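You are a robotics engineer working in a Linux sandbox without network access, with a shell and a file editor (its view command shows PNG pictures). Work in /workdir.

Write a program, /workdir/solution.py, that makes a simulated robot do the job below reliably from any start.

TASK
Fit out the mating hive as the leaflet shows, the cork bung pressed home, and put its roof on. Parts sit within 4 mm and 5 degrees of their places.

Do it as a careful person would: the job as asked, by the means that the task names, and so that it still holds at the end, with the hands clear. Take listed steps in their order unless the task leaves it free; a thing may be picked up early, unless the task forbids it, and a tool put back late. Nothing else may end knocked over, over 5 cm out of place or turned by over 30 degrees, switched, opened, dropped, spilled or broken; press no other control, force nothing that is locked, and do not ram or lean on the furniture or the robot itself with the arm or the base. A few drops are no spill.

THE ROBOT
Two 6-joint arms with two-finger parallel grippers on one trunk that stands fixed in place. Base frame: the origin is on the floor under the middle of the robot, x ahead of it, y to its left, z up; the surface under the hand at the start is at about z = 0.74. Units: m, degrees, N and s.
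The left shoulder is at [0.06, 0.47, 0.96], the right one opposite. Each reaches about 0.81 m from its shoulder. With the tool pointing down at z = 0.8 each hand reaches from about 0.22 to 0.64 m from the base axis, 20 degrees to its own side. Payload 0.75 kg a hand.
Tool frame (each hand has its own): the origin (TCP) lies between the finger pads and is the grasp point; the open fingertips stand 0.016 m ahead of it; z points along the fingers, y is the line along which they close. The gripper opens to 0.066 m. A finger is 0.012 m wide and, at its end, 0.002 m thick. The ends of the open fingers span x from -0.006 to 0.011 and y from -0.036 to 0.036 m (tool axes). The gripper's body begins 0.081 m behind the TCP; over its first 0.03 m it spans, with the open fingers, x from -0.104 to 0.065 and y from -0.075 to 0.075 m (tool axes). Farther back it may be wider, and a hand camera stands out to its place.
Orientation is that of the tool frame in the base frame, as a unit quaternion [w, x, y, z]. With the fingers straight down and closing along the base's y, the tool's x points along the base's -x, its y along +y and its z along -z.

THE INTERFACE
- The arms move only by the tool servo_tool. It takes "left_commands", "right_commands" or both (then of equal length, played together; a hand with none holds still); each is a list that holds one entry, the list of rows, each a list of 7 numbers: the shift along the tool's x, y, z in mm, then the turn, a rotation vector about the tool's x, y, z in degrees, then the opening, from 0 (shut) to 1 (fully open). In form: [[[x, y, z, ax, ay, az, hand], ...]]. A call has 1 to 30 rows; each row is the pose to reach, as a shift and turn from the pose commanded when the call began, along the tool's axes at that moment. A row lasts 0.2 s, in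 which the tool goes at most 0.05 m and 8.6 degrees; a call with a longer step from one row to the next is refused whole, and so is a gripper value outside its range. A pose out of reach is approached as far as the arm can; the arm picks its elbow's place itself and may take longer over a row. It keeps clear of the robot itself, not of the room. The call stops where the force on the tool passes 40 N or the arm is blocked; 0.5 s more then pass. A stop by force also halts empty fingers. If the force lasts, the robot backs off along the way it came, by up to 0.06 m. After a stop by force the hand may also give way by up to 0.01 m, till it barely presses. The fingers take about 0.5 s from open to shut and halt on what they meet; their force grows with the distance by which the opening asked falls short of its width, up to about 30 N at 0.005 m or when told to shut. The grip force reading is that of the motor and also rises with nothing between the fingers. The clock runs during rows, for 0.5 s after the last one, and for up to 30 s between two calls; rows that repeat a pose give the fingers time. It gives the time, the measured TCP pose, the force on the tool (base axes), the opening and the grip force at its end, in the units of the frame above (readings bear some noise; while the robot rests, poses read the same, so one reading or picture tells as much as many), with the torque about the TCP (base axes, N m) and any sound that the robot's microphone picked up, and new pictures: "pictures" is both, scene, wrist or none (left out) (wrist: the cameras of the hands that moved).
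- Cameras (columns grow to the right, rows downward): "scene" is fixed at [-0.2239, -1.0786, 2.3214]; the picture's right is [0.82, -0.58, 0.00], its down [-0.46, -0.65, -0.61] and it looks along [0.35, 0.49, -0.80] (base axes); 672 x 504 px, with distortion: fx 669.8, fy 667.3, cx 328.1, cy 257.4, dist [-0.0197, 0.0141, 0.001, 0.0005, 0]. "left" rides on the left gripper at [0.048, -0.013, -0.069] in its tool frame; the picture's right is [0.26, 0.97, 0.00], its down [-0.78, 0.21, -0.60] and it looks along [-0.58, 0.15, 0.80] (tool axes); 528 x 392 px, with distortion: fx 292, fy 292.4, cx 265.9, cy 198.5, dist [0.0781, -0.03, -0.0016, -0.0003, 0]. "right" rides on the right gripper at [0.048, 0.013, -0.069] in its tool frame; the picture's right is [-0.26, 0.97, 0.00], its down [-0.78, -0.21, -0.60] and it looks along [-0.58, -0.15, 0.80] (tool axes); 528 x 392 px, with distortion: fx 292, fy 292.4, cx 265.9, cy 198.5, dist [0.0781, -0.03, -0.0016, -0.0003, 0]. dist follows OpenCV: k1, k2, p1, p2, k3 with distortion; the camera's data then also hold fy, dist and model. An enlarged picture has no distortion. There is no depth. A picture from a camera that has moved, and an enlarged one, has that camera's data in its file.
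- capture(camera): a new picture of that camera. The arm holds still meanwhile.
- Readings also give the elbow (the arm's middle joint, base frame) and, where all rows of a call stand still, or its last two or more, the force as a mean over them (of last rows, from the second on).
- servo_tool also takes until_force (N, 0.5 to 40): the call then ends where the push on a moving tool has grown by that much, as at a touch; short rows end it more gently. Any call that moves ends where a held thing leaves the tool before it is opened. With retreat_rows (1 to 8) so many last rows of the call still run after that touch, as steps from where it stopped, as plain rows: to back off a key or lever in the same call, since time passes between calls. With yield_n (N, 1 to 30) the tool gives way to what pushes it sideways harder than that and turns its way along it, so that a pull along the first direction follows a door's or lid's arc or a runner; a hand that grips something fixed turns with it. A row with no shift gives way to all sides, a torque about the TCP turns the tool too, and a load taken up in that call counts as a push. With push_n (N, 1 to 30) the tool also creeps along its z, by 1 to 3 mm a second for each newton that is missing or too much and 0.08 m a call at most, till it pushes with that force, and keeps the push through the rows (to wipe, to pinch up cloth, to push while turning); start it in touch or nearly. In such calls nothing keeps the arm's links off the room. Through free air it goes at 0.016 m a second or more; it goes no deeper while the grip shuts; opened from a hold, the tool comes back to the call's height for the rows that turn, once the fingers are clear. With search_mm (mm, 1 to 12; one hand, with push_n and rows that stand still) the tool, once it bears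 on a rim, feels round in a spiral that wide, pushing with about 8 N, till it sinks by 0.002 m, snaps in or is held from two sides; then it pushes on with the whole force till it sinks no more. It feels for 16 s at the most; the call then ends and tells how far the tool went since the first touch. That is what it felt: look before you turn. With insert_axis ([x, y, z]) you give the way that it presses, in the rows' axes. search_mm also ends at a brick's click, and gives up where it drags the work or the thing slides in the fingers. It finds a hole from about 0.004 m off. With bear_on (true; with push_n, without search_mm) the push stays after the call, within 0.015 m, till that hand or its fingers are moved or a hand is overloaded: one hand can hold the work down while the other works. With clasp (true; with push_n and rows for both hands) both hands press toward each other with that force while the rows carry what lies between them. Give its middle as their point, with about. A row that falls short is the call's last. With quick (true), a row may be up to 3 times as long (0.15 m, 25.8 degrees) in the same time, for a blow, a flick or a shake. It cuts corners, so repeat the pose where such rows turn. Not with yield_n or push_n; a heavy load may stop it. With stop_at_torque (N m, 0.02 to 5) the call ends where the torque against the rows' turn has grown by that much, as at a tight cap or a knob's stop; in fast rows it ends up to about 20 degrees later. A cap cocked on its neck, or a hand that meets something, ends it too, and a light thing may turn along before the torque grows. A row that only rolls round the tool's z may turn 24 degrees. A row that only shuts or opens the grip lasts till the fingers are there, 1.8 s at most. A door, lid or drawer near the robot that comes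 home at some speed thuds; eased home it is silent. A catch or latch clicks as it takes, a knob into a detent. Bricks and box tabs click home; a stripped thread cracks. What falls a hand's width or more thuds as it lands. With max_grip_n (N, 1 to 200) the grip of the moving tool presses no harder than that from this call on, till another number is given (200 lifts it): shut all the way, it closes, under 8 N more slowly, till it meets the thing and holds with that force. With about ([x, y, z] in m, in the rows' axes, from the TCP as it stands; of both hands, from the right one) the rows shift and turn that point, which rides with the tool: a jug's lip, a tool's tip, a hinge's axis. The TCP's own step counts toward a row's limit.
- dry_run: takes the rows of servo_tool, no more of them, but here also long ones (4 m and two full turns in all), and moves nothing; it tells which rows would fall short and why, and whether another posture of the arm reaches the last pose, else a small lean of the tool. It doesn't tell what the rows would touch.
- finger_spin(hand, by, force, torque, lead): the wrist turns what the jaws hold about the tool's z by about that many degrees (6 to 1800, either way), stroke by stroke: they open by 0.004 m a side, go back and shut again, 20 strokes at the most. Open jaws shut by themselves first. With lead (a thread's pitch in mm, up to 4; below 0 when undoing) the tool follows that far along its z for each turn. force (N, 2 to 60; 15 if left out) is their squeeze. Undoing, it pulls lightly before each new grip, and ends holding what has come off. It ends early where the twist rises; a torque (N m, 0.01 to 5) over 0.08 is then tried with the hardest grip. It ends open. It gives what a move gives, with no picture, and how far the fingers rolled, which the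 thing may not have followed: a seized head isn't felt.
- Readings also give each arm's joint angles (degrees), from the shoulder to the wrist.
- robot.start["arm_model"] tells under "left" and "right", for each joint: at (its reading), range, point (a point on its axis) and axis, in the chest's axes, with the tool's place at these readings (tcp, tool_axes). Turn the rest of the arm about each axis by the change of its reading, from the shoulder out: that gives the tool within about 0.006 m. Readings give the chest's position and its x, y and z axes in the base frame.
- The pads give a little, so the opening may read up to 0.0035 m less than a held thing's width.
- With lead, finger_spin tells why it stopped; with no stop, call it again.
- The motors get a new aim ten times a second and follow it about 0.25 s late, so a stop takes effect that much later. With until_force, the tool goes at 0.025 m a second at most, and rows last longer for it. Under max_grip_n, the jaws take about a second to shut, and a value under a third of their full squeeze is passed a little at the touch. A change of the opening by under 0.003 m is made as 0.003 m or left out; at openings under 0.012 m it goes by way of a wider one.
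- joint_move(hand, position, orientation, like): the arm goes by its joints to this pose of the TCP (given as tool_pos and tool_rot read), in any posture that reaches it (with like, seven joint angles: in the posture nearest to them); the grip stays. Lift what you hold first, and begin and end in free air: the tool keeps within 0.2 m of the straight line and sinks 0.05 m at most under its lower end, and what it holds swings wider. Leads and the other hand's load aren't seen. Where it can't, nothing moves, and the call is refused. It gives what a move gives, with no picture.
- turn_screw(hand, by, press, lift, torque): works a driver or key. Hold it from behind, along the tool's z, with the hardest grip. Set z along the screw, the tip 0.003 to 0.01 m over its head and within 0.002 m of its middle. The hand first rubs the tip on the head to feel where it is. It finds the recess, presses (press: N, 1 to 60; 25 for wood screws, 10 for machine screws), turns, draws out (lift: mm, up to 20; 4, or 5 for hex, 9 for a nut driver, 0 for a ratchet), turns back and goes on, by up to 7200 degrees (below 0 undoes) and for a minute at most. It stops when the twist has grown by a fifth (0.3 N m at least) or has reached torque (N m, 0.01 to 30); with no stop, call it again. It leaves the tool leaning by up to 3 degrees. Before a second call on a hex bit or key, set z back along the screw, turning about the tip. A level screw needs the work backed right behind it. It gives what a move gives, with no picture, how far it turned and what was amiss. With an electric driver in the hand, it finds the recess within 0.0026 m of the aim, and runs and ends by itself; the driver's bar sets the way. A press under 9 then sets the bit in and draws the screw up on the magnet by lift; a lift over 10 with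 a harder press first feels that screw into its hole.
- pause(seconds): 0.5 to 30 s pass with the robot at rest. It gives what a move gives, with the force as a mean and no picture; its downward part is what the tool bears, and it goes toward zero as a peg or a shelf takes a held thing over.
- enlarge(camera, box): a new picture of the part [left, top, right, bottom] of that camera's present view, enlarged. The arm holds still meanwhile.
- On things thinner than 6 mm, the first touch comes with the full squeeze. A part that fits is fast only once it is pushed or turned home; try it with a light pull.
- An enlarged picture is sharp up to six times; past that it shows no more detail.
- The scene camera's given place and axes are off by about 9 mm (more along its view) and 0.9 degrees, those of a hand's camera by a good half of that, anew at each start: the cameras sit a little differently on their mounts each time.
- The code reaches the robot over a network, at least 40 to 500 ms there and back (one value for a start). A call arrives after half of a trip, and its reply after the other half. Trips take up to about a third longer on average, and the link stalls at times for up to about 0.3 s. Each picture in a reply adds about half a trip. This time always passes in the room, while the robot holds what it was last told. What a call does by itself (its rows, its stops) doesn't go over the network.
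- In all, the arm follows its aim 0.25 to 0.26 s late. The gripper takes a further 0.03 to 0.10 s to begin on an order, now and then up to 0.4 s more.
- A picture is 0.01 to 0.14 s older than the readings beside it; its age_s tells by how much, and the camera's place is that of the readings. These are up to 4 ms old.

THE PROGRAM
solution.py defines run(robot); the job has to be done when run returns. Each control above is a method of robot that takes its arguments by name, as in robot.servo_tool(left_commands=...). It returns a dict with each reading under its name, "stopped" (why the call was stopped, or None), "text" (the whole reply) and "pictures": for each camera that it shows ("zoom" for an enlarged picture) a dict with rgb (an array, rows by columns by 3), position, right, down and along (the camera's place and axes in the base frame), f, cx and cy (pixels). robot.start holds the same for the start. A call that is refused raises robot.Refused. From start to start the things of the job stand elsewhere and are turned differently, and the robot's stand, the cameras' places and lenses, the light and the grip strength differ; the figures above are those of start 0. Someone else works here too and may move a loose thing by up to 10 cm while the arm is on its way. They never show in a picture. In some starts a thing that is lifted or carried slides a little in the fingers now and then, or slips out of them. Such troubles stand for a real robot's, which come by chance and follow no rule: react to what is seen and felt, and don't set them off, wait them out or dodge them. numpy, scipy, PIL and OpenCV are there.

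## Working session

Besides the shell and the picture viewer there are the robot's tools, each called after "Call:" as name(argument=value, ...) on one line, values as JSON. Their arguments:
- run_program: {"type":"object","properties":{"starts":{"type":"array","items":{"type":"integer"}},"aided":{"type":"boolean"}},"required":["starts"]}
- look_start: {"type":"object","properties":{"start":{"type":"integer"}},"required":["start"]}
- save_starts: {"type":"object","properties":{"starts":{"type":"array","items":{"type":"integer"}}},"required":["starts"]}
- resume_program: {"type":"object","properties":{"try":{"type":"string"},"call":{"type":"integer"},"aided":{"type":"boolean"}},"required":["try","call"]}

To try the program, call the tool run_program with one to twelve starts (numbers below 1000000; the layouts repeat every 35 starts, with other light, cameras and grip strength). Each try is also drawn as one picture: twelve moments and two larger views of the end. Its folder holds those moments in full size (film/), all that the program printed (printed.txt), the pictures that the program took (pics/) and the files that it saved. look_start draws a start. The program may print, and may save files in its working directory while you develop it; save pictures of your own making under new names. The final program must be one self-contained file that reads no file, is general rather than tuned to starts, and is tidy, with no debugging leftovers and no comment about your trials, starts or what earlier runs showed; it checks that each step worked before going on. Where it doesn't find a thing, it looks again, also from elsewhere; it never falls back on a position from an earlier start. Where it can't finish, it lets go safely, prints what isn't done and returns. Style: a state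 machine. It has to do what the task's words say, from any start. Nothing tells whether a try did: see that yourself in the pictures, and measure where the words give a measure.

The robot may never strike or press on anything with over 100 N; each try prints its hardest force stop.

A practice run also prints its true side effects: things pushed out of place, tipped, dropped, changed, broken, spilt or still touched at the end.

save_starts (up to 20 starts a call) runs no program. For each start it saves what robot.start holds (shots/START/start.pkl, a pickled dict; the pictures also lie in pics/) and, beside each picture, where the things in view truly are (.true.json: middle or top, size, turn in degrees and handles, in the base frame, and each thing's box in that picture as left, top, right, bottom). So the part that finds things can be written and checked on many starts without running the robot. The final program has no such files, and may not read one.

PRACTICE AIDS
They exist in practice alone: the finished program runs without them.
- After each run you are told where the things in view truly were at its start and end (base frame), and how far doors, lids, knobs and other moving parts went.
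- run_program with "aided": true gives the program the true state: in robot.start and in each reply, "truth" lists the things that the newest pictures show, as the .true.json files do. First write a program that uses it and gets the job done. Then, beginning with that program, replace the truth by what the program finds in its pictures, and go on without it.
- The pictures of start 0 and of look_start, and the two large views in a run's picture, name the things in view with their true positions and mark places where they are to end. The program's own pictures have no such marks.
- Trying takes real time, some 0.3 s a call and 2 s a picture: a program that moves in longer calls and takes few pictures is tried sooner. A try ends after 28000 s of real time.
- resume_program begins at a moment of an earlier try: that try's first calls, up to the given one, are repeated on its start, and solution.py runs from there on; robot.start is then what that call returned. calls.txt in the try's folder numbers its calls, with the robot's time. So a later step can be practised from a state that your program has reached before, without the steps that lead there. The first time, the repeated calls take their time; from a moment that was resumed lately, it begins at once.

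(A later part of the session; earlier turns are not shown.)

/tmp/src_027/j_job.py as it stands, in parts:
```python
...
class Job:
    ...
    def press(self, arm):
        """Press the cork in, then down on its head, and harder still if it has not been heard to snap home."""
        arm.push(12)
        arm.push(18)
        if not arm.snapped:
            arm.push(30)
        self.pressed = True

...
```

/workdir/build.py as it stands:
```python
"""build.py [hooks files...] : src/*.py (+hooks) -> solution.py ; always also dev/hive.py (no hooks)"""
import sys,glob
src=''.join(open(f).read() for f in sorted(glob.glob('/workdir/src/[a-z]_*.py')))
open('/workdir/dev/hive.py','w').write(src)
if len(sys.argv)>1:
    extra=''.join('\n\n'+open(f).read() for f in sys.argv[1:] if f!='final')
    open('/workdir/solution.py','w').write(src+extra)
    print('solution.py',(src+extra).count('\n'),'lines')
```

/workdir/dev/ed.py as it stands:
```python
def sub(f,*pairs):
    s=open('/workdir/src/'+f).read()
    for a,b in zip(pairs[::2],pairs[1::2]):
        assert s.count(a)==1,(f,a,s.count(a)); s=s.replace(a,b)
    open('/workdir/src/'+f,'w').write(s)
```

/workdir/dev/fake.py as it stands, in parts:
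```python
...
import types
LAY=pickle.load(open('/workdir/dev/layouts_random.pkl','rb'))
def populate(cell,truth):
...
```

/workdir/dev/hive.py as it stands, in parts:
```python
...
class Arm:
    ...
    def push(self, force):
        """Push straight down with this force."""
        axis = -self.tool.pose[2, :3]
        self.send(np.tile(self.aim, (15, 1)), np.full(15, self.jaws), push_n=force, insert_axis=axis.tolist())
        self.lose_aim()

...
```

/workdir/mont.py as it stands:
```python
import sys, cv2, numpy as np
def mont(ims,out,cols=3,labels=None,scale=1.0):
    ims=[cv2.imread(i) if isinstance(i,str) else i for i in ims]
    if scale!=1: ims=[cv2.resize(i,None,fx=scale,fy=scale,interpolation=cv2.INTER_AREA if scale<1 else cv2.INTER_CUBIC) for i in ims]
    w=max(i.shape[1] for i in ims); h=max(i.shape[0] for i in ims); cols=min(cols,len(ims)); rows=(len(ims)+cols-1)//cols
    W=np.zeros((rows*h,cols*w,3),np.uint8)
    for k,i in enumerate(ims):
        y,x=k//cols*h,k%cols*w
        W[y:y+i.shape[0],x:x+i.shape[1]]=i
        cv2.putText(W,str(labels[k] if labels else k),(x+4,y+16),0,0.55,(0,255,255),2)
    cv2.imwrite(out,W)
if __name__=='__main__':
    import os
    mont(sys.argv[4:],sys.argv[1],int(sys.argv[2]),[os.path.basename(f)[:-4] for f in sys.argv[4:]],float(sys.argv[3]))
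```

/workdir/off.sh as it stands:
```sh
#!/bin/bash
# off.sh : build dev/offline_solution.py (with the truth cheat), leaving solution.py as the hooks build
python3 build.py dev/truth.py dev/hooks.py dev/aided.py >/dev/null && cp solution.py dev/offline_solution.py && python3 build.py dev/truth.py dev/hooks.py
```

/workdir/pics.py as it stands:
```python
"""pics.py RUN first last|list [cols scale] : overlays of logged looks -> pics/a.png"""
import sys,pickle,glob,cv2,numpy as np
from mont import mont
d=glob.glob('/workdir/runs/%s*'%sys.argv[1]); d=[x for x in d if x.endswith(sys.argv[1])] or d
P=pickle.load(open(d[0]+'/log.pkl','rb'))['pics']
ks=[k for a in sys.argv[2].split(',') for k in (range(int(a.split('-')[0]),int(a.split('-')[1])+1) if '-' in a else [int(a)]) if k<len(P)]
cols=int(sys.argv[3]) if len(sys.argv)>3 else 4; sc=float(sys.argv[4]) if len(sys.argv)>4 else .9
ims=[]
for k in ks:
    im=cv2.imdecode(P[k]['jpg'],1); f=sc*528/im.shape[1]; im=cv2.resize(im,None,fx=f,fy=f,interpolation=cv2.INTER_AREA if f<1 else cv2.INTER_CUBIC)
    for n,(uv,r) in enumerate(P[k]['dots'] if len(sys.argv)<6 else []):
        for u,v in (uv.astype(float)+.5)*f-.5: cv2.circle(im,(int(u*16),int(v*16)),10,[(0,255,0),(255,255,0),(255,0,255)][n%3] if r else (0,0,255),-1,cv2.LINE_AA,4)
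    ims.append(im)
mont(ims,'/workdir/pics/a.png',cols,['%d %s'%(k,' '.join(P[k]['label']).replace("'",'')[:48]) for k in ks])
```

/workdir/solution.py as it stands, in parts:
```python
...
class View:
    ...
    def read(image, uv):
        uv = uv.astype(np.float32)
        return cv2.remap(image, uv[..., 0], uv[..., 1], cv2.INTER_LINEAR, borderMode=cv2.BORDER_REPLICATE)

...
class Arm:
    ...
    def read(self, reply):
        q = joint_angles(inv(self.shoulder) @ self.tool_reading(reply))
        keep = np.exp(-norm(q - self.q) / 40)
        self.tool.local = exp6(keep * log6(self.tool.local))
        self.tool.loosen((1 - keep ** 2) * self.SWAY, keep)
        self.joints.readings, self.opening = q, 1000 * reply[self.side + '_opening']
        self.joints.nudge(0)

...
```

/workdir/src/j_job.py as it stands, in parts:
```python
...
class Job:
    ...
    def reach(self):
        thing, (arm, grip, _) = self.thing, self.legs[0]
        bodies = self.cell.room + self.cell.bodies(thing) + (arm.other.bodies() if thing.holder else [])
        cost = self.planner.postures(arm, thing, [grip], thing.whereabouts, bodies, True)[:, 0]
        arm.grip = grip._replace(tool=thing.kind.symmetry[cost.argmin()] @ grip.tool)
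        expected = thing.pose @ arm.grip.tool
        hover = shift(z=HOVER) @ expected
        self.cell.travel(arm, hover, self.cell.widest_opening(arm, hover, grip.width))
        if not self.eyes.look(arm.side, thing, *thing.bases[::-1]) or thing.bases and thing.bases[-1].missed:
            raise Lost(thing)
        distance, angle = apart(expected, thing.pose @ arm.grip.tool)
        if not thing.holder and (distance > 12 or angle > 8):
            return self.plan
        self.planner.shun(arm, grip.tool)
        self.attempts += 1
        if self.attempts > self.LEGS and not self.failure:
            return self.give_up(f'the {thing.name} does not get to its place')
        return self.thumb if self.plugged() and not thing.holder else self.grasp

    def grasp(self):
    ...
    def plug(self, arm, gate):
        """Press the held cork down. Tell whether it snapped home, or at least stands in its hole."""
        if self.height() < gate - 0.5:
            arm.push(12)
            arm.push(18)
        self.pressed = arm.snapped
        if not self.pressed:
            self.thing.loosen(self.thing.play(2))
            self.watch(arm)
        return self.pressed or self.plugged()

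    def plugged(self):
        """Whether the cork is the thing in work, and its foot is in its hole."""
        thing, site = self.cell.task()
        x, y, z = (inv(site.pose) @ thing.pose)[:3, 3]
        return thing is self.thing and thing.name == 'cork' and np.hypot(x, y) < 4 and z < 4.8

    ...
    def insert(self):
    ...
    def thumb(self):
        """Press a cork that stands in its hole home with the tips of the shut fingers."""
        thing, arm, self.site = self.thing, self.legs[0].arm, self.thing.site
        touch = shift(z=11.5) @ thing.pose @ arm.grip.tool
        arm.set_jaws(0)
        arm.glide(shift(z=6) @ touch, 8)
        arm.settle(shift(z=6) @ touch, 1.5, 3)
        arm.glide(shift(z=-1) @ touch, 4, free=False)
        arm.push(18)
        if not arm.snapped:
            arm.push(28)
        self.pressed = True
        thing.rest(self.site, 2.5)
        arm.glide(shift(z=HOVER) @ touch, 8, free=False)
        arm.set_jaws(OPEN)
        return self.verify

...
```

```bash
cd /workdir; python3 pics.py 028_start358 47,50,51,54,60,63 3 1; sed -n '/ 213  519.8/,$p' runs/028_start358/log.txt | grep -vE "swing| try |right box|left box" | cut -c1-170 | head -40; grep -E "crown board (True|None)" runs/028_start358/log.txt | sed -n '8,24p' | cut -c1-170
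```

```text
 213  519.8   pic 68 right crown board True 0.80/2 0.80/0 len 443 moved [ 0.1  0.2  0.1  0.  -0.  -0. ] vs truth [ 1.1  0.5 -0.3] tilt 0/0
 213  519.8   pic 68 right cork True 0.48/0 0.48/0 len 199 moved [-0.  -0.   0.  -0.1  0.  -0. ] vs truth [ 1.8  0.1 -0. ] tilt 0/0
 216  527.6     settle right miss 0.9 
 217  529.5   lower -1.0 height 3.5 at [ 0.2 -1.4  3.3 -0.5  0.1  0.3] 
 219  530.9   pic 69 left crown board True 0.75/6 0.75/0 len 416 moved [-0.3 -0.   0.  -0.1 -0.   0. ] vs truth [ 0.1 -0.5 -0.3] tilt 0/0
 219  530.9   pic 69 left cork True 0.45/0 0.44/0 len 112 moved [-0.2  0.3  0.1  0.4  0.3 -0. ] vs truth [ 1.  -0.5 -1.1] tilt 1/1
 220  530.9   pic 70 right crown board True 0.77/7 0.76/0 len 413 moved [-0.2  0.3 -0.1  0.  -0.   0. ] vs truth [ 0.1 -0.5 -0.4] tilt 0/0
 220  530.9   pic 70 right cork True 0.50/0 0.51/0 len 199 moved [-0.  -0.   0.  -0.1  0.  -0. ] vs truth [ 0.9 -0.4 -1. ] tilt 1/1
 220  530.9   gate 6.0 True height 3.4 at [ 0.2 -0.6  3.3 -0.3  0.4  0.3] (4.5s)
 220  530.9 == release cork 
 221  536.6     jaws right 35 -> 35.3 force 0.1 
 224  542.3     jaws right 66 -> 66.0 force 0.0 
 226  543.7   pic 71 right crown board True 0.79/7 0.79/0 len 587 moved [-0.1  0.3 -0.1 -0.   0.  -0. ] vs truth [ 0.1 -0.5 -0.4] tilt 0/0
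 226  543.7   pic 71 right cork False 0.32/1 0.38/3 len 243 moved [0. 0. 0. 0. 0. 0.] vs truth [ 1.6 -0.9 -4.4] tilt 5/0
 227  543.7   pic 72 left crown board True 0.76/1 0.71/0 len 508 moved [-0.1  0.  -0.  -0.  -0.  -0. ] vs truth [ 0.1 -0.4 -0.4] tilt 0/0
 227  543.7   pic 72 left cork True 0.45/2 0.54/4 len 225 moved [-0.1 -0.6  3.8 -3.2  3.8 -0.2] vs truth [ 1.3 -0.4 -0.6] tilt 5/5
 230  551.9   pic 73 right crown board True 0.83/5 0.83/0 len 668 moved [-0.1  0.4 -0.  -0.1 -0.1 -0.1] vs truth [ 0.2 -0.4 -0.4] tilt 0/0
 230  551.9   pic 73 right cork True 0.49/0 0.49/0 len 240 moved [ 0.3  0.2  0.2 -0.  -0.1 -0.1] vs truth [ 1.  -0.3 -0.5] tilt 5/5
 230  551.9 RELEASED cork off [ 0.2 -0.3  3.9 -3.2  3.7 -0.4] TRUE [-1.6 -0.2  4.5] tilt 5 yaw 80 (3.3s)
 230  551.9 PLAN cork 1.9 R24>crown board 
 230  551.9 STAGE None 
 230  551.9 PLAN cork 1.9 R24>crown board 
 230  551.9 == reach cork 
 234  569.6   pic 74 right crown board True 0.86/3 0.86/0 len 217 moved [-0.2  0.1  0.   0.   0.   0. ] vs truth [ 0.2 -0.4 -0.4] tilt 0/0
 234  569.6   pic 74 right cork True 0.42/1 0.42/0 len 233 moved [ 0.1 -0.1  0.   0.1  0.1 -0.1] vs truth [ 1.  -0.3 -0.5] tilt 5/5
 234  569.6 == thumb cork 
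 235  572.7     jaws right 0 -> 0.0 force 23.0 
 236  574.8     settle right miss 0.8 
 238  580.8   push 18 at [ 0.2 -0.4  3.9 -3.2  3.8 -0.5] force [4.7, 11.2, 23.7] 
 239  584.7 TEXT heard: snap
 239  584.7   push 28 at [ 0.2 -0.4  3.9 -3.2  3.8 -0.5] force [-2.0, 4.7, 33.9] 
 241  589.6     jaws right 66 -> 66.0 force 0.0 
 243  591.0   pic 75 right crown board True 0.79/2 0.74/2 len 229 moved [ 0.1  0.   0.   0.   0.  -0.1] vs truth [ 1.2 -0.4 -0.4] tilt 0/0
 243  591.0   pic 75 right cork True 0.39/0 0.39/0 len 233 moved [ 0.3  0.3  0.3  0.   0.1 -0. ] vs truth [ 1.2  0.2 -0.1] tilt 0/0
 243  591.0 RELEASED cork off [ 0.3  0.3  0.3  0.   0.1 -0. ] TRUE [ 0.4 -0.2  0.5] tilt 0 yaw 81 
 243  591.0 == finish cork 
  75  207.5   pic 33 left crown board True 0.72/0 0.72/0 len 612 moved [ 0.1 -1.  -0.4 -0.1  0.  -0. ] vs truth [ 0.2 -0.1 -0.1] tilt 0/0
  78  212.0   pic 34 left crown board True 0.73/1 0.73/0 len 502 moved [-0.2 -0.1  0.  -0.  -0.1 -0. ] vs truth [ 0.2  0.  -0.1] tilt 0/0
  87  226.9   pic 35 left crown board True 0.69/1 0.69/0 len 430 moved [ 0.5 -0.2 -0.3 -0.   0.1 -0.3] vs truth [ 0.4  0.7 -0.3] tilt 1/1
  94  246.9   pic 36 right crown board True 0.66/2 0.64/1 len 1114 moved [-0.1  0.2 -1.4 -0.5  0.2 -0.2] vs truth [ 0.3  0.  -1.2] tilt 0/1
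  95  246.9   pic 37 left crown board True 0.68/3 0.68/0 len 433 moved [ 0.1 -0.1  0.3  0.1 -0.   0. ] vs truth [ 0.2  0.  -2.1] tilt 0/0
  99  254.8   pic 38 right crown board True 0.71/0 0.71/0 len 818 moved [-0.  -0.3  0.1 -0.1 -0.1 -0. ] vs truth [ 0.1  0.8 -0.8] tilt 1/0
 100  254.8   pic 39 left crown board True 0.75/3 0.75/0 len 433 moved [ 0.1 -0.   0.1  0.1  0.   0. ] vs truth [ 1.   0.7 -0.8] tilt 0/0
 106  266.7   pic 40 left crown board True 0.80/0 0.79/0 len 680 moved [ 0.3 -0.6  0.7  0.   0.  -0. ] vs truth [0.7 0.2 0. ] tilt 0/0
 107  266.7   pic 41 right crown board True 0.72/2 0.72/0 len 1124 moved [ 0.  -0.2 -0.5  0.  -0.  -0. ] vs truth [ 0.5  0.1 -0.4] tilt 0/0
 132  338.5   pic 45 left crown board True 0.69/2 0.67/0 len 474 moved [-0.4  0.2  0.2 -0.1 -0.1 -0. ] vs truth [ 0.8  0.1 -0.4] tilt 0/0
 133  338.5   pic 46 right crown board None len 161 moved [0. 0. 0. 0. 0. 0.] vs truth [ 0.8  0.1 -0.4] tilt 0/0
 141  352.8   pic 47 left crown board True 0.68/9 0.68/0 len 473 moved [-0.3  0.3  0.1 -0.  -0.   0.1] vs truth [-0.   0.2 -0.3] tilt 0/0
 142  352.8   pic 48 right crown board None len 140 moved [0. 0. 0. 0. 0. 0.] vs truth [ 0.   0.2 -0.3] tilt 0/0
 148  364.7   pic 49 right crown board True 0.89/8 0.89/0 len 227 moved [-0.2  0.5 -0.   0.  -0.1  0.1] vs truth [ 0.4  0.3 -0.4] tilt 0/0
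 149  364.7   pic 50 left crown board True 0.69/5 0.68/1 len 507 moved [-0.1  0.2  0.2 -0.  -0.   0. ] vs truth [ 0.5  0.3 -0.4] tilt 0/0
 152  376.3   pic 51 right crown board True 0.81/5 0.80/0 len 639 moved [ 0.   0.5  0.1 -0.1  0.   0. ] vs truth [ 0.9  0.4 -0.3] tilt 0/0
 155  387.8   pic 52 right crown board True 0.90/4 0.90/0 len 227 moved [-0.3  0.3  0.1  0.  -0.   0. ] vs truth [ 0.9  0.4 -0.3] tilt 0/0
```

View /workdir/pics/a.png

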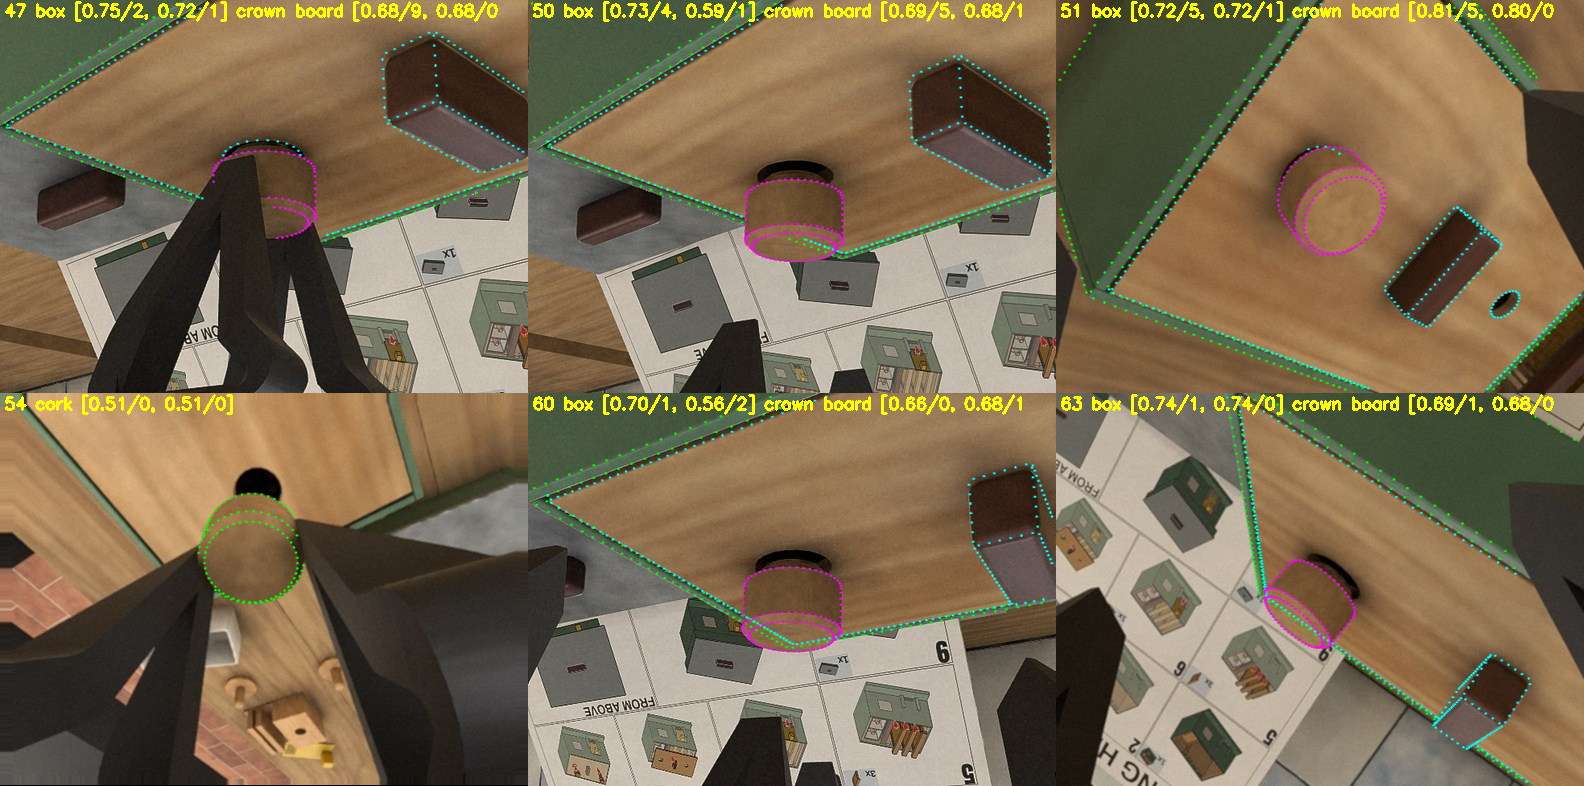

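```bash
cd /workdir; python3 - <<'E'
import sys
sys.path.insert(0,'/workdir/dev')
from ed import sub
sub('j_job.py',
"""        return self.thumb if self.plugged() and not thing.holder else self.grasp
""",
"""        snapped = arm.snapped or arm.other.snapped
        return self.thumb if self.plugged(9) and not thing.holder and (snapped or not self.pressed) else self.grasp
""",
"""        return self.pressed or self.plugged()

    def plugged(self):
        \"\"\"Whether the cork is the thing in work, and its foot is in its hole.\"\"\"
""",
"""        return self.pressed or self.plugged(gate - 1.2)

    def plugged(self, height):
        \"\"\"Whether the cork is the thing in work, and stands in its hole at less than this height over its seat.\"\"\"
""",
"np.hypot(x, y) < 4 and z < 4.8", "np.hypot(x, y) < 3.5 and z < height",
"arm.push(28)", "arm.push(30)")
E
sed -n 205,300p src/j_job.py
```

```text
    def height(self):
        return height_over(self.thing, self.site)

    def lower(self, arm, height, nudge=(0, 0)):
        """Go down to this height in stages, unless the thing is held up on the way."""
        start = self.height()
        for stage in np.linspace(start, height, 2 + int(max(start - height, 0) / 32))[1:]:
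            arm.glide(self.tool_at(stage, nudge), 6, free=False)
            if self.height() > max(stage, 0) + 5:
                return

    def enter(self, arm, gate, below, nudge):
        """Try to take the thing through a gate and on down to the height below. Its own weight does the last bit."""
        self.align(arm, gate + 3.5, nudge)
        self.lower(arm, max(gate - 7, -1.5), nudge)
        if self.thing.name == 'cork':
            return self.plug(arm, gate)
        self.thing.loosen(self.thing.play(1))
        self.watch(arm)
        if self.height() > gate - 2.5:
            return False
        if below < gate - 9:
            self.lower(arm, below)
        return self.height() < max(below + 5, 10)

    def plug(self, arm, gate):
        """Press the held cork down. Tell whether it snapped home, or at least stands in its hole."""
        if self.height() < gate - 0.5:
            arm.push(12)
            arm.push(18)
        self.pressed = arm.snapped
        if not self.pressed:
            self.thing.loosen(self.thing.play(2))
            self.watch(arm)
        return self.pressed or self.plugged(gate - 1.2)

    def plugged(self, height):
        """Whether the cork is the thing in work, and stands in its hole at less than this height over its seat."""
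        thing, site = self.cell.task()
        x, y, z = (inv(site.pose) @ thing.pose)[:3, 3]
        return thing is self.thing and thing.name == 'cork' and np.hypot(x, y) < 3.5 and z < height

    def pass_gate(self, arm, gate, below):
        """Try a gate at several spots, each time aiming off against the way the thing has strayed on its way down."""
        stray, middle = np.zeros(2), self.thing.shape.middle
        for nudge in self.NUDGES:
            if self.enter(arm, gate, below, nudge - stray):
                return
            off = (apply(inv(self.site.pose) @ self.thing.pose, middle)[0] - middle)[:2]
            stray = np.clip(stray + 0.4 * (off - nudge), -1.5, 1.5)
        raise Stuck(f'the {self.thing.name} does not go in')

    def insert(self):
        arm, gates = self.thing.holder, self.site.gates
        if not gates:
            self.watch(arm)
            arm.glide(self.tool_at(6))
            arm.settle(self.tool_at(6), 1.5, 3)
            self.lower(arm, -1.5)
        for gate, below in zip(gates, [gate + 6 for gate in gates[1:]] + [-1.5]):
            self.pass_gate(arm, gate, below)
        return self.release

    def release(self):
        thing, arm = self.thing, self.thing.holder
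        arm.unhand(SLACK + 0.5)
        thing.rest(self.site, 4 if thing in self.cell.vessels else 2.5)
        T = arm.tool.pose
        arm.glide(shift(z=15) @ T, 6, free=False)
        arm.glide(shift(z=HOVER) @ T)
        arm.set_jaws(self.cell.widest_opening(arm, arm.tool.pose, arm.grip.width))
        return self.verify

    def thumb(self):
        """Press a cork that stands in its hole home with the tips of the shut fingers."""
        thing, arm, self.site = self.thing, self.legs[0].arm, self.thing.site
        touch = shift(z=11.5) @ thing.pose @ arm.grip.tool
        arm.set_jaws(0)
        arm.glide(shift(z=6) @ touch, 8)
        arm.settle(shift(z=6) @ touch, 1.5, 3)
        arm.glide(shift(z=-1) @ touch, 4, free=False)
        arm.push(18)
        if not arm.snapped:
            arm.push(30)
        self.pressed = True
        thing.rest(self.site, 2.5)
        arm.glide(shift(z=HOVER) @ touch, 8, free=False)
        arm.set_jaws(OPEN)
        return self.verify

    def verify(self):
        """See where the thing has come to rest; from another side too if it does not show, or seems to sit badly."""
        thing, arm, site = self.thing, self.legs[0].arm, self.site
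        seen = [self.eyes.look(side, thing, *site.bases[::-1]) for side in (arm.side, arm.other.side)[:1 + bool(site.gates)]]
        if not any(seen) or site.base and len(self.legs) == 1 and not seated(thing, site):
```

```bash
cd /workdir; for p in "353 455 480" "358 190 215" "366 712 730" "369 44 60"; do set -- $p; echo "--- $1"; awk -v a=$2 -v b=$3 '$1>=a && $1<=b' runs/027_start$1/log.txt | grep -vE "settle|swing|right box|left box" | cut -c1-140 | head -22; done
```

```text
--- 353
 458 1016.9   pic 135 right slide True 0.55/2 0.56/1 len 153 moved [-0.3  0.5 -0.8  0.5 -0.1  0.7] 
 458 1016.9 == grasp slide 
 461 1020.6   pic 136 right slide True 0.35/0 0.60/2 len 227 moved [ 1.5 -0.8  4.9 -0.9 -2.7 -0.7] 
 465 1027.8     jaws right 0 -> 36.6 force 26.9 
 466 1030.0     jaws right 66 -> 65.7 force 0.1 
 466 1030.0 == recover slide Lost(slide)
 468 1035.1 == seek slide 
 471 1042.0   pic 137 right slide False 0.33/6 0.35/2 len 244 moved [0. 0. 0. 0. 0. 0.] 
 474 1049.9   pic 138 right block True 0.62/9 0.65/1 len 1429 moved [-0.7 -4.8 -0.7 -0.2  0.1 -0.4] 
 474 1049.9   pic 138 right roof True 0.76/27 0.77/3 len 804 moved [ 1.7  0.   7.7 -0.3 -0.1  0.1] 
 474 1049.9 look_down [ 403.2 -326.4  440.     0.     0. ] missing [slide] (6.3s)
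 477 1060.5   pic 139 right block True 0.67/4 0.72/7 len 1316 moved [-0.5 -1.1 -0.8 -0.1  0.  -0.2] 
 477 1060.5   pic 139 right roof True 0.72/15 0.77/4 len 520 moved [-1.1 -0.9  1.8 -0.2  0.1 -0.2] 
 478 1060.5   pic 140 right try slide 0.88 0.82 [ 421.8 -359.1  761.3]
 478 1060.5 FOUND slide [ 416.  -322.7  738.1] 
 478 1060.5 look_down [ 403.2 -326.4  340.    25.     0. ] missing [] (6.9s)
--- 358
 192  471.1   pic 62 right float True 0.61/6 0.61/1 len 475 moved [-1.1  1.3 -0.1  0.   0.  -0.1] 
 192  471.1 == grasp float 
 195  475.4   pic 63 right float True 0.59/4 0.60/1 len 469 moved [-0.   0.6 -0.  -0.  -0.1 -0. ] 
 198  481.5     jaws right 0 -> 12.7 force 32.7 
 202  487.0   pic 64 right float False 0.41/1 0.39/1 len 316 moved [0. 0. 0. 0. 0. 0.] 
 202  487.0 == recover float Lost(float)
 203  490.9 == seek float 
 206  498.5   pic 65 left float False 0.45/0 0.46/0 len 394 moved [0. 0. 0. 0. 0. 0.] 
 206  498.5 PLAN float 4.0 R0>feeder 
 206  498.5 == carry float 
 208  512.7 == insert float 
 212  517.4   pic 66 left feeder True 0.66/2 0.60/0 len 836 moved [-0.  -0.2 -0.2 -0.  -0.  -0. ] 
 212  517.4   pic 66 left float True 0.53/0 0.53/0 len 374 moved [-0.3  0.3  0.7  0.3  0.4  0.1] 
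 213  517.4   pic 67 right feeder True 0.73/4 0.73/0 len 549 moved [ 0.2 -0.1  0.   0.   0.1 -0.1] 
 213  517.4   pic 67 right float True 0.57/2 0.59/1 len 310 moved [ 0.1  0.   0.1 -0.1 -0.2 -0.2] 
--- 366
 713 1386.4   pic 184 right crown board True 0.79/0 0.79/0 len 371 moved [ 0.2  0.5  0.3 -0.1 -0.1 -0.3] 
 714 1386.4   pic 185 left crown board True 0.80/1 0.80/0 len 942 moved [ 0.2  0.1 -0.3  0.1  0.1  0.1] 
 714 1386.4 RELEASED crown board off [ 0.4  0.6 -0.   0.  -0.1 -0.2]  (2.3s)
 714 1386.4 PLAN cork 0.0 R0>crown board 
 714 1386.4 STAGE None 
 714 1386.4 PLAN cork 0.0 R0>crown board 
 714 1386.4 == reach cork 
 718 1401.4   pic 186 right cork False 0.02/0 0.05/1 len 239 moved [0. 0. 0. 0. 0. 0.] 
 718 1401.4 == recover cork Lost(cork)
 719 1404.2 == seek cork 
 722 1412.2   pic 187 right cork False 0.06/1 0.05/0 len 225 moved [0. 0. 0. 0. 0. 0.] 
 725 1418.4   pic 188 right block True 0.65/1 0.65/0 len 1511 moved [ 0.2 -1.   0.8 -0.1  0.   0. ] 
 726 1418.4   pic 189 right try cork 0.68 0.63 [ 455.3 -689.   752.4]
 726 1418.4 FOUND cork [ 455.5 -689.   740. ] 
 726 1418.4 look_down [ 410.3 -620.6  440.     0.     0. ] missing [] (2.1s)
 726 1418.4 PLAN cork 0.0 R0>crown board 
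 726 1418.4 STAGE None 
 726 1418.4 PLAN cork 0.0 R0>crown board 
 726 1418.4 == reach cork 
 730 1434.4   pic 190 right cork True 0.54/0 0.54/0 len 239 moved [ 0.2  0.2 -0.3  0.1 -0.  -0.1] 
 730 1434.4 == grasp cork 
--- 369
  44  137.6 PLAN feeder 60.7 R0>(370,-240) R55>box (3.4s)
  44  137.6 PLAN feeder 60.7 R0>(370,-240) R55>box (3.4s)
  44  137.6 PLAN feeder 2.0 R35>box 
  44  137.6 PLAN feeder 2.0 R35>box 
  44  137.6 PLAN feeder 94.0 R0>(370,-240) R55>box (2.9s)
  44  137.6 PLAN feeder 0.6 R24>box 
  44  137.6 PLAN feeder 33.1 R45>box 
  44  137.6 PLAN feeder 2.8 R35>box 
  44  137.6 STAGE (array([420., -40.]), ['cork']) (25.6s)
  44  137.6 PLAN cork 0.0 R0>(470,-600) 
  44  137.6 == reach cork 
  48  179.5   pic 28 right cork False 0.06/0 0.07/1 len 239 moved [0. 0. 0. 0. 0. 0.] 
  48  179.5 == recover cork Lost(cork)
  49  182.2 == seek cork 
  52  187.9   pic 29 left cork False 0.22/11 0.30/9 len 217 moved [0. 0. 0. 0. 0. 0.] 
  56  198.9   pic 30 right feeder True 0.64/1 0.64/1 len 1306 moved [ 0.3 -0.4 -0.3 -0.  -0.1 -0. ] 
  56  198.9   pic 30 right roof True 0.74/4 0.74/0 len 709 moved [ 0.5 -0.   0.9 -0.1 -0.   0.1] 
  57  198.9   pic 31 right try cork 0.72 0.67 [ 337.  -142.4  752.6]
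  57  198.9 FOUND cork [ 337.1 -142.5  740. ] 
  57  198.9 look_down [342.7 -57.9 440.    0.    0. ] missing [] (2.2s)
  57  198.9 PLAN feeder 60.2 R0>(550,-560) R55>box (3.1s)
  57  198.9 PLAN feeder 60.2 R0>(550,-560) R55>box (3.2s)
```

```bash
cd /workdir; for d in runs/01[5-9]_* runs/02[57]_*; do [ -f $d/log.txt ] || continue; grep -B400 "STOPPED.*left the tool" $d/log.txt >/dev/null && awk -v d=$d '/ == /{s=$4" "$5" "$6; t=$2} /STOPPED.*left the tool/{print d, $1, s, "after", $2-t, $8}' $d/log.txt; done; grep -l "left the tool" runs/020_*/* 2>/dev/null | head; ls runs/020_start24 | head; ls -d runs/01[5-9]_* runs/02[57]_* | wc -l
```

```text
runs/015_start81 921 grasp roof  after 17.6 5
runs/015_start81 934 grasp roof  after 14.5 6
runs/017_start107 686 grasp roof  after 13.6 5
runs/019_start184 748 carry roof  after 3.4 5
runs/027_start364 198 grasp feeder  after 17.7 6
runs/027_start367 295 insert excluder  after 22 3
calls.txt
film
film.png
pics
printed.txt
solution.py
66
```

```bash
cd /workdir; cat src/a_geometry.py src/c_vision.py
```

```text
"""Fit out the mating hive.

Every part is a small solid model that is found, and then followed, by matching its edges in the
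pictures. One Kalman filter holds the poses of the parts together with the errors of the arms and
cameras. A state machine takes the leaflet's steps in order and looks at the result of each.
Lengths are in millimetres and angles in degrees, except in twists (exp6, log6), which use radians.
"""
from collections import Counter, namedtuple
from contextlib import suppress
from functools import lru_cache

import cv2
import numpy as np
from scipy.spatial import ConvexHull, cKDTree
from scipy.spatial.transform import Rotation

BENCH = 740.0
EYE4 = np.eye(4)
norm = np.linalg.norm

# How paints differ from the bench's wood in brightness, in red over green and in green over blue.
TINTS = {'wood': (0.15, -0.02, 0), 'green': (-0.25, -0.39, -0.07), 'zinc': (0.2, -0.23, -0.24), 'red': (-0.35, 0.07, -0.17),
         'white': (0.03, -0.17, -0.17), 'yellow': (0.03, -0.07, 0.45), 'orange': (-0.05, 0.27, 0.24)}


# ------------------------------------------------------------------------------------------ poses

def pose(position=(0, 0, 0), rotation=np.eye(3)):
    T = np.eye(4)
    T[:3, :3], T[:3, 3] = rotation, position
    return T


def shift(x=0.0, y=0.0, z=0.0):
    p = np.stack(np.broadcast_arrays(x, y, z), -1)
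    T = np.tile(EYE4, p.shape[:-1] + (1, 1))
    T[..., :3, 3] = p
    return T


def turn(axis, angle):
    a = np.radians(angle)
    i, j = {'x': (1, 2), 'y': (2, 0), 'z': (0, 1)}[axis]
    T = np.tile(EYE4, np.shape(a) + (1, 1))
    T[..., i, i] = T[..., j, j] = np.cos(a)
    T[..., j, i], T[..., i, j] = np.sin(a), -np.sin(a)
    return T


def inv(T):
    out = T.copy()
    out[..., :3, :3] = R = np.swapaxes(T[..., :3, :3], -1, -2)
    out[..., :3, 3:] = -R @ T[..., :3, 3:]
    return out


def apply(T, points):
    return np.asarray(points) @ np.swapaxes(T[..., :3, :3], -1, -2) + T[..., None, :3, 3]


def exp6(twist):
    return pose(twist[:3], Rotation.from_rotvec(twist[3:]).as_matrix())


def log6(T):
    return np.r_[T[:3, 3], Rotation.from_matrix(T[:3, :3]).as_rotvec()]


def adjoint(T):
    R = T[:3, :3]
    return np.block([[R, np.cross(T[:3, 3], R.T).T], [np.zeros((3, 3)), R]])


def apart(A, B):
    """Distance and angle between two poses."""
    twist = log6(inv(A) @ B)
    return norm(twist[:3]), np.degrees(norm(twist[3:]))


def between(A, B, shares):
    twist = log6(inv(A) @ B)
    return np.array([A @ exp6(twist * share) for share in shares])


def spread(length, angle):
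    """Covariance of a twist from standard deviations (one for all axes, or one for each)."""
    return np.diag(np.r_[np.ones(3) * length, np.ones(3) * np.radians(angle)] ** 2)


def grid(*axes):
    return [a.ravel() for a in np.meshgrid(*axes, indexing='ij')]


# ----------------------------------------------------------------------------------------- solids

def cuboid(x0, x1, y0, y1, z0, z1):
    return np.stack(grid((x0, x1), (y0, y1), (z0, z1)), 1).astype(float)


def circle(radius, z, x=0.0, y=0.0):
    a = np.arange(24) * np.pi / 12
    return np.c_[x + radius * np.cos(a), y + radius * np.sin(a), np.full(24, z)]


def lathe(*radii_and_heights):
    return np.vstack([circle(r, z) for r, z in radii_and_heights])


def prism(outline, axis, *levels):
    return np.vstack([np.insert(np.array(outline, float), axis, level, axis=1) for level in levels])


class Shape:
    """A union of convex solids, each given as (corners, paint), and closed marks as (points, normal).

    It keeps sample points along those edges that can show in a picture. A 'plain' solid shows none,
    a 'black' one only its outline."""

    def __init__(self, solids, marks=(), gap=2.5):
        hulls = [ConvexHull(corners) for corners, _ in solids]
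        planes = [np.unique(hull.equations.round(5), axis=0) for hull in hulls]
        self.solids, self.marks, self.planes = solids, marks, np.vstack(planes)
        self.first = np.cumsum([0] + [len(p) for p in planes[:-1]])
        self.corners = np.vstack([corners for corners, _ in solids])
        self.low, self.high = self.corners.min(0), self.corners.max(0)
        self.middle, self.radius = (self.low + self.high) / 2, norm(self.high - self.low) / 2
        edges = []
        for k, hull in enumerate(hulls):
            normal = hull.equations[:, :3]
            for f, (triangle, neighbours) in enumerate(zip(hull.simplices, hull.neighbors)):
                edges += [(*hull.points[np.delete(triangle, m)].ravel(), *normal[f], *normal[g], k)
                          for m, g in enumerate(neighbours) if g > f and normal[f] @ normal[g] < 0.9999]
        for points, normal in marks:
            edges += [(*a, *b, *normal, *normal, -1) for a, b in zip(points, np.roll(points, 1, axis=0))]
        edges = np.array(edges)
        count = np.maximum(1, np.round(norm(edges[:, 3:6] - edges[:, :3], axis=1) / gap)).astype(int)
        share = np.concatenate([(np.arange(n) + 0.5) / n for n in count])
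        edges, count = np.repeat(edges, count, axis=0), np.repeat(count, count)
        run, n1, n2, solid = edges[:, 3:6] - edges[:, :3], edges[:, 6:9], edges[:, 9:12], edges[:, 12].astype(int)
        points = edges[:, :3] + share[:, None] * run
        paint = np.array([name for _, name in solids] + ['mark'])

        def neighbour(side):
            depth = self.depths(points + 0.15 * side)
            depth[solid >= 0, solid[solid >= 0]] = 1
            return depth.min(1) < 0, paint[depth.argmin(1)] == paint[solid]

        (covered, _), (in1, like1), (in2, like2) = neighbour(n1 + n2), neighbour(n1 - n2), neighbour(n2 - n1)
        seam = ~covered & (in1 & like1 | in2 & like2)
        keep = ((solid < 0) | ~(seam | in1 & in2)) & (paint[solid] != 'plain')
        self.points, self.n1, self.n2 = points[keep], n1[keep], n2[keep]
        self.tangents = (run / norm(run, axis=1, keepdims=True))[keep]
        self.lengths = (norm(run, axis=1) / count)[keep]
        self.rounded = (((n1 * n2).sum(1) > 0.94) & (solid >= 0) | (paint[solid] == 'black'))[keep]
        cell = min(14.0, self.radius / 4)
        self.probes = points[np.unique(np.round(points / cell), axis=0, return_index=True)[1]]

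    def spots(self):
        """For each paint of known colour, a dozen points inside the solids that bear it."""
        inside = {}
        for corners, paint in self.solids:
            inside.setdefault(paint, []).extend((corners + corners.mean(0)) / 2)
        return {paint: np.array(points)[np.linspace(0, len(points) - 1, 12).astype(int)]
                for paint, points in inside.items() if paint in TINTS}

    def depths(self, points):
        return np.maximum.reduceat(points @ self.planes[:, :3].T + self.planes[:, 3], self.first, axis=1)

    def distance(self, points, limit):
        """A lower bound of the points' distances from the shape; good up to the limit."""
        out = norm(np.maximum(np.maximum(self.low - points, points - self.high), 0), axis=-1)
        near = out < limit
        close = points[near]
        if len(close):
            inner = np.concatenate([self.depths(close[i:i + 4000]).min(1) for i in range(0, len(close), 4000)])
            out[near] = np.where(out[near] > 0, np.maximum(inner, out[near]), inner)
        return out

    def hides(self, points, eyes):
        """Whether the shape stands between each point and its eye."""
        ray = eyes - points
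        length = norm(ray, axis=1, keepdims=True)
        ray = ray / length
        along = np.clip(((self.middle - points) * ray).sum(1, keepdims=True), 0, length)
        out = norm(points + along * ray - self.middle, axis=1) < self.radius
        if out.any():
            slope = ray[out] @ self.planes[:, :3].T
            slope[np.abs(slope) < 1e-9] = 1e-9
            cut = -(points[out] @ self.planes[:, :3].T + self.planes[:, 3] + 0.1) / slope
            enter = np.maximum.reduceat(np.where(slope < 0, cut, 0.3), self.first, axis=1)
            leave = np.minimum.reduceat(np.where(slope > 0, cut, length[out]), self.first, axis=1)
            out[out] = (np.maximum(enter, 0.3) < leave).any(1)
        return out

    def showing(self, eye):
        """Indices of the edge samples that show from the eye."""
        front1, front2 = (((eye - self.points) * n).sum(1) > 0 for n in (self.n1, self.n2))
        index = np.flatnonzero(np.where(self.rounded, front1 ^ front2, front1 | front2))
        return index[~self.hides(self.points[index], eye)]


def hidden(points, eyes, bodies):
    """Whether any of the bodies, given as (shape, pose), stands between each point and its eye."""
    out = np.zeros(len(points), bool)
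    for shape, T in bodies:
        back = inv(T)
        out |= shape.hides(apply(back, points), apply(back, eyes))
    return out


def clearance(points, radii, bodies, limit=30.0):
    """For each set of balls (the last axis but one) its least distance from the bodies, up to the limit."""
    out = np.full(points.shape[:-2], limit)
    flat = points.reshape(-1, 3)
    low, high, reach = flat.min(0), flat.max(0), limit + np.max(radii)
    for shape, T in bodies:
        middle = apply(T, shape.middle)[0]
        if norm(middle - np.clip(middle, low, high)) < shape.radius + reach:
            out = np.minimum(out, (shape.distance(apply(inv(T), points), limit + radii) - radii).min(-1))
    return out


# ----------------------------------------------------------------------------------------- vision

Match = namedtuple('Match', 'pose score evidence information pull')
Outline = namedtuple('Outline', 'pixels normals lengths scale jacobian')


class View:
    """One picture, free of distortion. Poses given to it are in its camera's frame."""

    def __init__(self, rgb, focal=1.0, centre=(0, 0)):
        self.rgb, self.focal, self.centre = rgb, focal, np.array(centre)
        self.size = np.array(rgb.shape[1::-1])
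        log = np.log(cv2.GaussianBlur(rgb.astype(np.float32), (0, 0), 0.8) + 25)
        self.tones = np.dstack([log.mean(2), 1.2 * (log[..., 0] - log[..., 1]), 0.8 * (log[..., 1] - log[..., 2])])
        soft = cv2.GaussianBlur(self.tones, (0, 0), 0.8)
        self.slopes = cv2.Sobel(soft, -1, 1, 0) / 8, cv2.Sobel(soft, -1, 0, 1) / 8
        self.faint = 0.004 + 1.5 * float(np.median(norm(np.dstack(self.slopes), axis=2)))
        self._half = self._bins = None

    @classmethod
    def of(cls, picture):
        rgb, f, cx, cy = picture['rgb'], picture['f'], picture['cx'], picture['cy']
        if 'dist' in picture:
            lens, ideal = (np.array([[f, 0, cx], [0, fy, cy], [0, 0, 1]]) for fy in (picture['fy'], f))
            maps = cv2.initUndistortRectifyMap(lens, np.array(picture['dist'], float), None, ideal, rgb.shape[1::-1], cv2.CV_32FC1)
            rgb = cv2.remap(rgb, *maps, cv2.INTER_CUBIC, borderMode=cv2.BORDER_REPLICATE)
        return cls(rgb, f, (cx, cy))

    def half(self):
        if self._half is None:
            w, h = self.size // 2
            small = cv2.resize(self.rgb[:2 * h, :2 * w].astype(np.float32), (w, h), interpolation=cv2.INTER_AREA)
            self._half = View(small, self.focal / 2, (self.centre - 0.5) / 2)
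        return self._half

    def wood(self):
        """The tones of the bench."""
        tones = self.tones[::4, ::4].reshape(-1, 3)
        woody = (np.abs(tones[:, 1:] - (0.23, 0.26)) < (0.15, 0.11)).all(1)
        return np.median(tones[woody] if woody.mean() > 0.05 else tones, axis=0)

    def painted(self, points, paint):
        """How well the picture bears out a paint at these points; above 0.1 it does. A pale paint may show as glare."""
        uv = self.pixels(points)[None]
        like = likeness(self.read(self.tones, uv) - self.wood(), paint) + 0.27 * (paint == 'wood')
        glare = 0.25 if paint in ('wood', 'zinc', 'white') else 0
        return np.maximum(like, np.where(self.read(self.rgb, uv).max(2) > 248, glare, -1)).mean()

    def pixels(self, points):
        return self.centre + self.focal * points[..., :2] / np.maximum(points[..., 2:], 1)

    def shows(self, points, border=3):
        uv = self.pixels(points)
        return (points[..., 2] > 20) & (uv > border).all(-1) & (uv < self.size - 1 - border).all(-1)

    @staticmethod
    def read(image, uv):
        uv = uv.astype(np.float32)
        return cv2.remap(image, uv[..., 0], uv[..., 1], cv2.INTER_LINEAR, borderMode=cv2.BORDER_REPLICATE)

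    def edginess(self, across, along):
        """Near 1 on a clear edge of the wanted direction, about 0 on texture, below 0 on one that crosses it."""
        across, along = norm(across, axis=-1), norm(along, axis=-1)
        return (across - along) / (np.hypot(across, along) + self.faint)

    def bins(self):
        if self._bins is None:
            gx, gy = self.slopes
            turns = [(float(np.cos(a)), float(np.sin(a))) for a in np.arange(8) * np.pi / 8]
            self._bins = [cv2.GaussianBlur(self.edginess(c * gx + s * gy, c * gy - s * gx), (0, 0), 0.6) for c, s in turns]
        return self._bins

    def samples(self, shape, M, bodies):
        index = shape.showing(inv(M)[:3, 3])
        points = apply(M, shape.points[index])
        inside = self.shows(points)
        return index[inside][~hidden(points[inside], np.zeros(3), bodies)]

    def outline(self, shape, M, index):
        """The samples in the picture, and how far each moves across its edge for a twist of the shape."""
        points, run = apply(M, shape.points[index]), shape.tangents[index] @ M[:3, :3].T
        depth = np.maximum(points[:, 2:], 1)
        flat = run[:, :2] - points[:, :2] * run[:, 2:] / depth
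        stretch, scale = norm(flat, axis=1) + 1e-9, self.focal / depth[:, 0]
        normals = np.c_[-flat[:, 1], flat[:, 0]] / stretch[:, None]
        push = np.c_[normals, -(normals * points[:, :2] / depth).sum(1)] @ M[:3, :3] * scale[:, None]
        return Outline(self.pixels(points), normals, stretch * scale * shape.lengths[index], scale,
                       np.c_[push, np.cross(shape.points[index], push)])

    def nearest_edges(self, line, width, low, high):
        """For each sample, the offset along its normal of the likeliest edge between the bounds, and how clear that is."""
        steps = np.arange(-int(2 * width) - 3, int(2 * width) + 4)
        across = line.pixels[:, None] + steps[:, None] * line.normals[:, None]
        along = (line.normals[:, ::-1] * (1, -1))[:, None]
        profile = sum(self.read(self.tones, across + k * along) for k in (-1.5, 0, 1.5)) / 3
        slope = norm(profile[:, 2:] - profile[:, :-2], axis=2) / 2
        mid = slope[:, 1:-1]
        clear = ((mid >= slope[:, 2:]) & (mid > slope[:, :-2])) * mid / (mid + 2 * self.faint)
        clear *= (steps[2:-2] > low[:, None]) & (steps[2:-2] < high[:, None])
        best, row = (clear * np.exp(-0.5 * (steps[2:-2] / width) ** 2)).argmax(1), np.arange(len(mid))
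        a, b, c = (slope[row, best + k] for k in range(3))
        return steps[best + 2] + np.clip(0.5 * (a - c) / (a - 2 * b + c - 1e-9), -0.5, 0.5), clear[row, best]

    def support(self, line):
        """The picture's edginess at each sample."""
        slack = np.maximum(0.5, 0.25 * line.scale)[:, None, None] * np.array([-1, 0, 1])[:, None]
        gx, gy = (self.read(g, line.pixels[:, None] + slack * line.normals[:, None]) for g in self.slopes)
        c, s = line.normals.T[..., None, None]
        return self.edginess(c * gx + s * gy, c * gy - s * gx).max(1)

    def refine(self, shape, M, expected, covariance, bodies, widths):
        """Pull the shape onto the picture's edges, held back by what is known of its pose."""
        prior = np.linalg.inv(covariance)
        for k, width in enumerate(widths):
            if k % 3 == 0:
                index = self.samples(shape, M, bodies)
                if len(index) < 10:
                    return None
            line = self.outline(shape, M, index)
            width = max(width, 0.45 * np.median(line.scale))
            lengths, low, high = claims(line)
            offset, clear = self.nearest_edges(line, width, low - 0.3 * width, high + 0.3 * width)
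            trust = clear * lengths / np.maximum(12, 10 * line.scale) / (0.1 + (0.15 * line.scale) ** 2)
            J, drift, step = line.jacobian, log6(inv(expected) @ M), np.zeros(6)
            for _ in range(4):
                weight = trust / (1 + (2 * (offset - J @ step) / width) ** 2) ** 2
                information, pull = J.T @ (J * weight[:, None]), J.T @ (weight * offset)
                step = np.linalg.solve(information + prior, pull - prior @ drift)
            M = M @ exp6(step)
        line = self.outline(shape, M, index)
        lengths, support = claims(line)[0], self.support(line)
        return Match(M, np.average(support, weights=lengths), lengths @ (support - 0.25), information, pull - information @ step)

    def sweep(self, line, reach):
        """The outline's mean edginess for every shift of up to reach pixels."""
        size = 2 * reach + 1
        every = slice(None, None, 1 + len(line.pixels) // 240)
        direction = np.round(np.arctan2(line.normals[every, 1], line.normals[every, 0]) * 8 / np.pi).astype(int) % 8
        corner = np.round(line.pixels[every]).astype(int)
        padded = [cv2.copyMakeBorder(b, reach, reach, reach, reach, cv2.BORDER_CONSTANT) for b in self.bins()]
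        total = np.zeros((size, size), np.float32)
        for k, (u, v), length in zip(direction, corner, line.lengths[every].tolist()):
            total += length * padded[k][v:v + size, u:u + size]
        return total / line.lengths[every].sum()

    def match(self, shape, M, covariance, bodies):
        """The best match of a shape that is expected at M with this covariance, or None.

        Shifts across the picture are swept; the two widest of the other directions are sampled."""
        index = self.samples(shape, M, bodies)
        if len(index) < 10:
            return None
        middle = shape.points[index].mean(0)
        x, y, z = apply(M, middle)[0]
        lens = self.focal / z * np.array([[1, 0, -x / z], [0, 1, -y / z]]) @ M[:3, :3]
        lens = np.c_[lens, np.cross(middle, lens)]
        blur = lens @ covariance @ lens.T + np.eye(2)
        root = square_root(covariance - covariance @ lens.T @ np.linalg.solve(blur, lens @ covariance))
        line = self.outline(shape, M, index)
        _, sizes, modes = np.linalg.svd(line.jacobian @ root / np.sqrt(len(index)), False)
        reach, view, coarse = 3 * np.sqrt(np.linalg.eigvalsh(blur)[1]), self, 1
        while max(reach, 5 * sizes[0]) > 25 * coarse and shape.radius * view.focal > 60 * z:
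            view, coarse = view.half(), 2 * coarse
        n = int(min(reach / coarse, 120)) + 1
        moves = coarse * np.stack(grid(*[np.arange(-n, n + 1)] * 2)[::-1], 1)
        costs, starts = moves @ np.linalg.inv(blur), []
        counts = np.minimum(sizes[:2] / coarse * 1.2, (7, 3)).astype(int)
        for draw in np.stack(grid(*[np.arange(-c, c + 1) * 2.6 / (c + 0.5) for c in counts]), 1):
            trial = M @ exp6(root @ modes[:2].T @ draw)
            inside = index[view.shows(apply(trial, shape.points[index]), 0)]
            if 2 * len(inside) > len(index):
                merit = view.sweep(view.outline(shape, trial, inside), n)
                merit = merit - 0.005 * ((costs * moves).sum(1).reshape(merit.shape) + draw @ draw)
                starts += [(merit.flat[k], trial @ exp6(covariance @ lens.T @ costs[k])) for k in peaks(merit, 2)]
        starts.sort(key=lambda start: -start[0])
        widths = np.geomspace(np.clip(min(sizes[0], max(sizes[2], coarse)) + 1.5 * coarse, 2.5, 9), 1.5, 6)
        found = [self.refine(shape, start, M, covariance, bodies, widths) for _, start in starts[:4]]
        found = [m._replace(evidence=m.evidence / claims(line)[0].sum()) for m in found if m]
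        return max(found, key=lambda m: m.evidence - 0.004 * surprise(M, m.pose, covariance), default=None)


def likeness(tint, paint):
    """How much more a colour, given as its difference from the bench's, is like the paint than the bench is."""
    own = np.array(TINTS[paint], np.float32)
    scale = np.float32([0.35, 1, 1]) / np.float32(0.11 + 0.2 * norm(own[1:]))
    like, bench = (np.exp(-0.5 * ((scale * (colour - own)) ** 2).sum(-1)) for colour in (tint, 0))
    return (like - bench) * (0.4 if paint == 'wood' else 1)


def claims(line):
    """Edges that run side by side compete for what the picture shows.

    For each sample: its share of its length, and how far its claim reaches to either side."""
    near = cKDTree(line.pixels).query(line.pixels, min(14, len(line.pixels)))[1]
    offsets, normals = line.pixels[near] - line.pixels[:, None], line.normals[:, None]
    across, along = (offsets * normals).sum(2), (offsets * normals[..., ::-1] * (1, -1)).sum(2)
    reach = (line.lengths[near] + line.lengths[:, None]) / 2
    overlap = np.clip(reach - np.abs(along), 0, np.minimum(line.lengths[near], line.lengths[:, None])) / line.lengths[:, None]
    overlap *= np.abs((line.normals[near] * normals).sum(2)) > 0.9
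    crowd = (overlap * np.exp(-0.5 * (across / 1.8) ** 2)).sum(1)
    low, high = (np.where((overlap > 0.25) & (side * across > 1), np.abs(across), 99).min(1) * side / 2 for side in (-1, 1))
    return line.lengths / np.maximum(crowd, 1), low, high


def square_root(covariance):
    values, vectors = np.linalg.eigh(covariance)
    return vectors * np.sqrt(np.maximum(values, 0))


def peaks(image, count):
    """Flat indices of the highest local maxima."""
    image = image.astype(np.float32)
    tops = np.flatnonzero(image >= cv2.dilate(image, np.ones((5, 5), np.uint8)))
    return tops[np.argsort(-image.ravel()[tops])[:count]]


def surprise(expected, found, covariance):
    twist = log6(inv(expected) @ found)
    return twist @ np.linalg.solve(covariance, twist)
```

```bash
cd /workdir; ./off.sh >/dev/null; (cd dev; OMP_NUM_THREADS=1 timeout 500 python3 offline.py 5 | tail -n 3); python3 build.py final; rm -rf /tmp/src_029; cp -r src /tmp/src_029; cp solution.py /tmp/solution_029.py; python3 -c "
import ast,sys
t=ast.parse(open('/workdir/solution.py').read()); print('ok')"; grep -nE "print\(|open\(|truth|DEV" solution.py
```

```text
The hive is fitted out and roofed.
fitted 12 troubles 0 calls 309 cpu 196
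5 724.3999999999992
solution.py 2215 lines
ok
2197:        print(f'Not done: {", ".join(left)} ({self.failure}).' if left else 'The hive is fitted out and roofed.')
```

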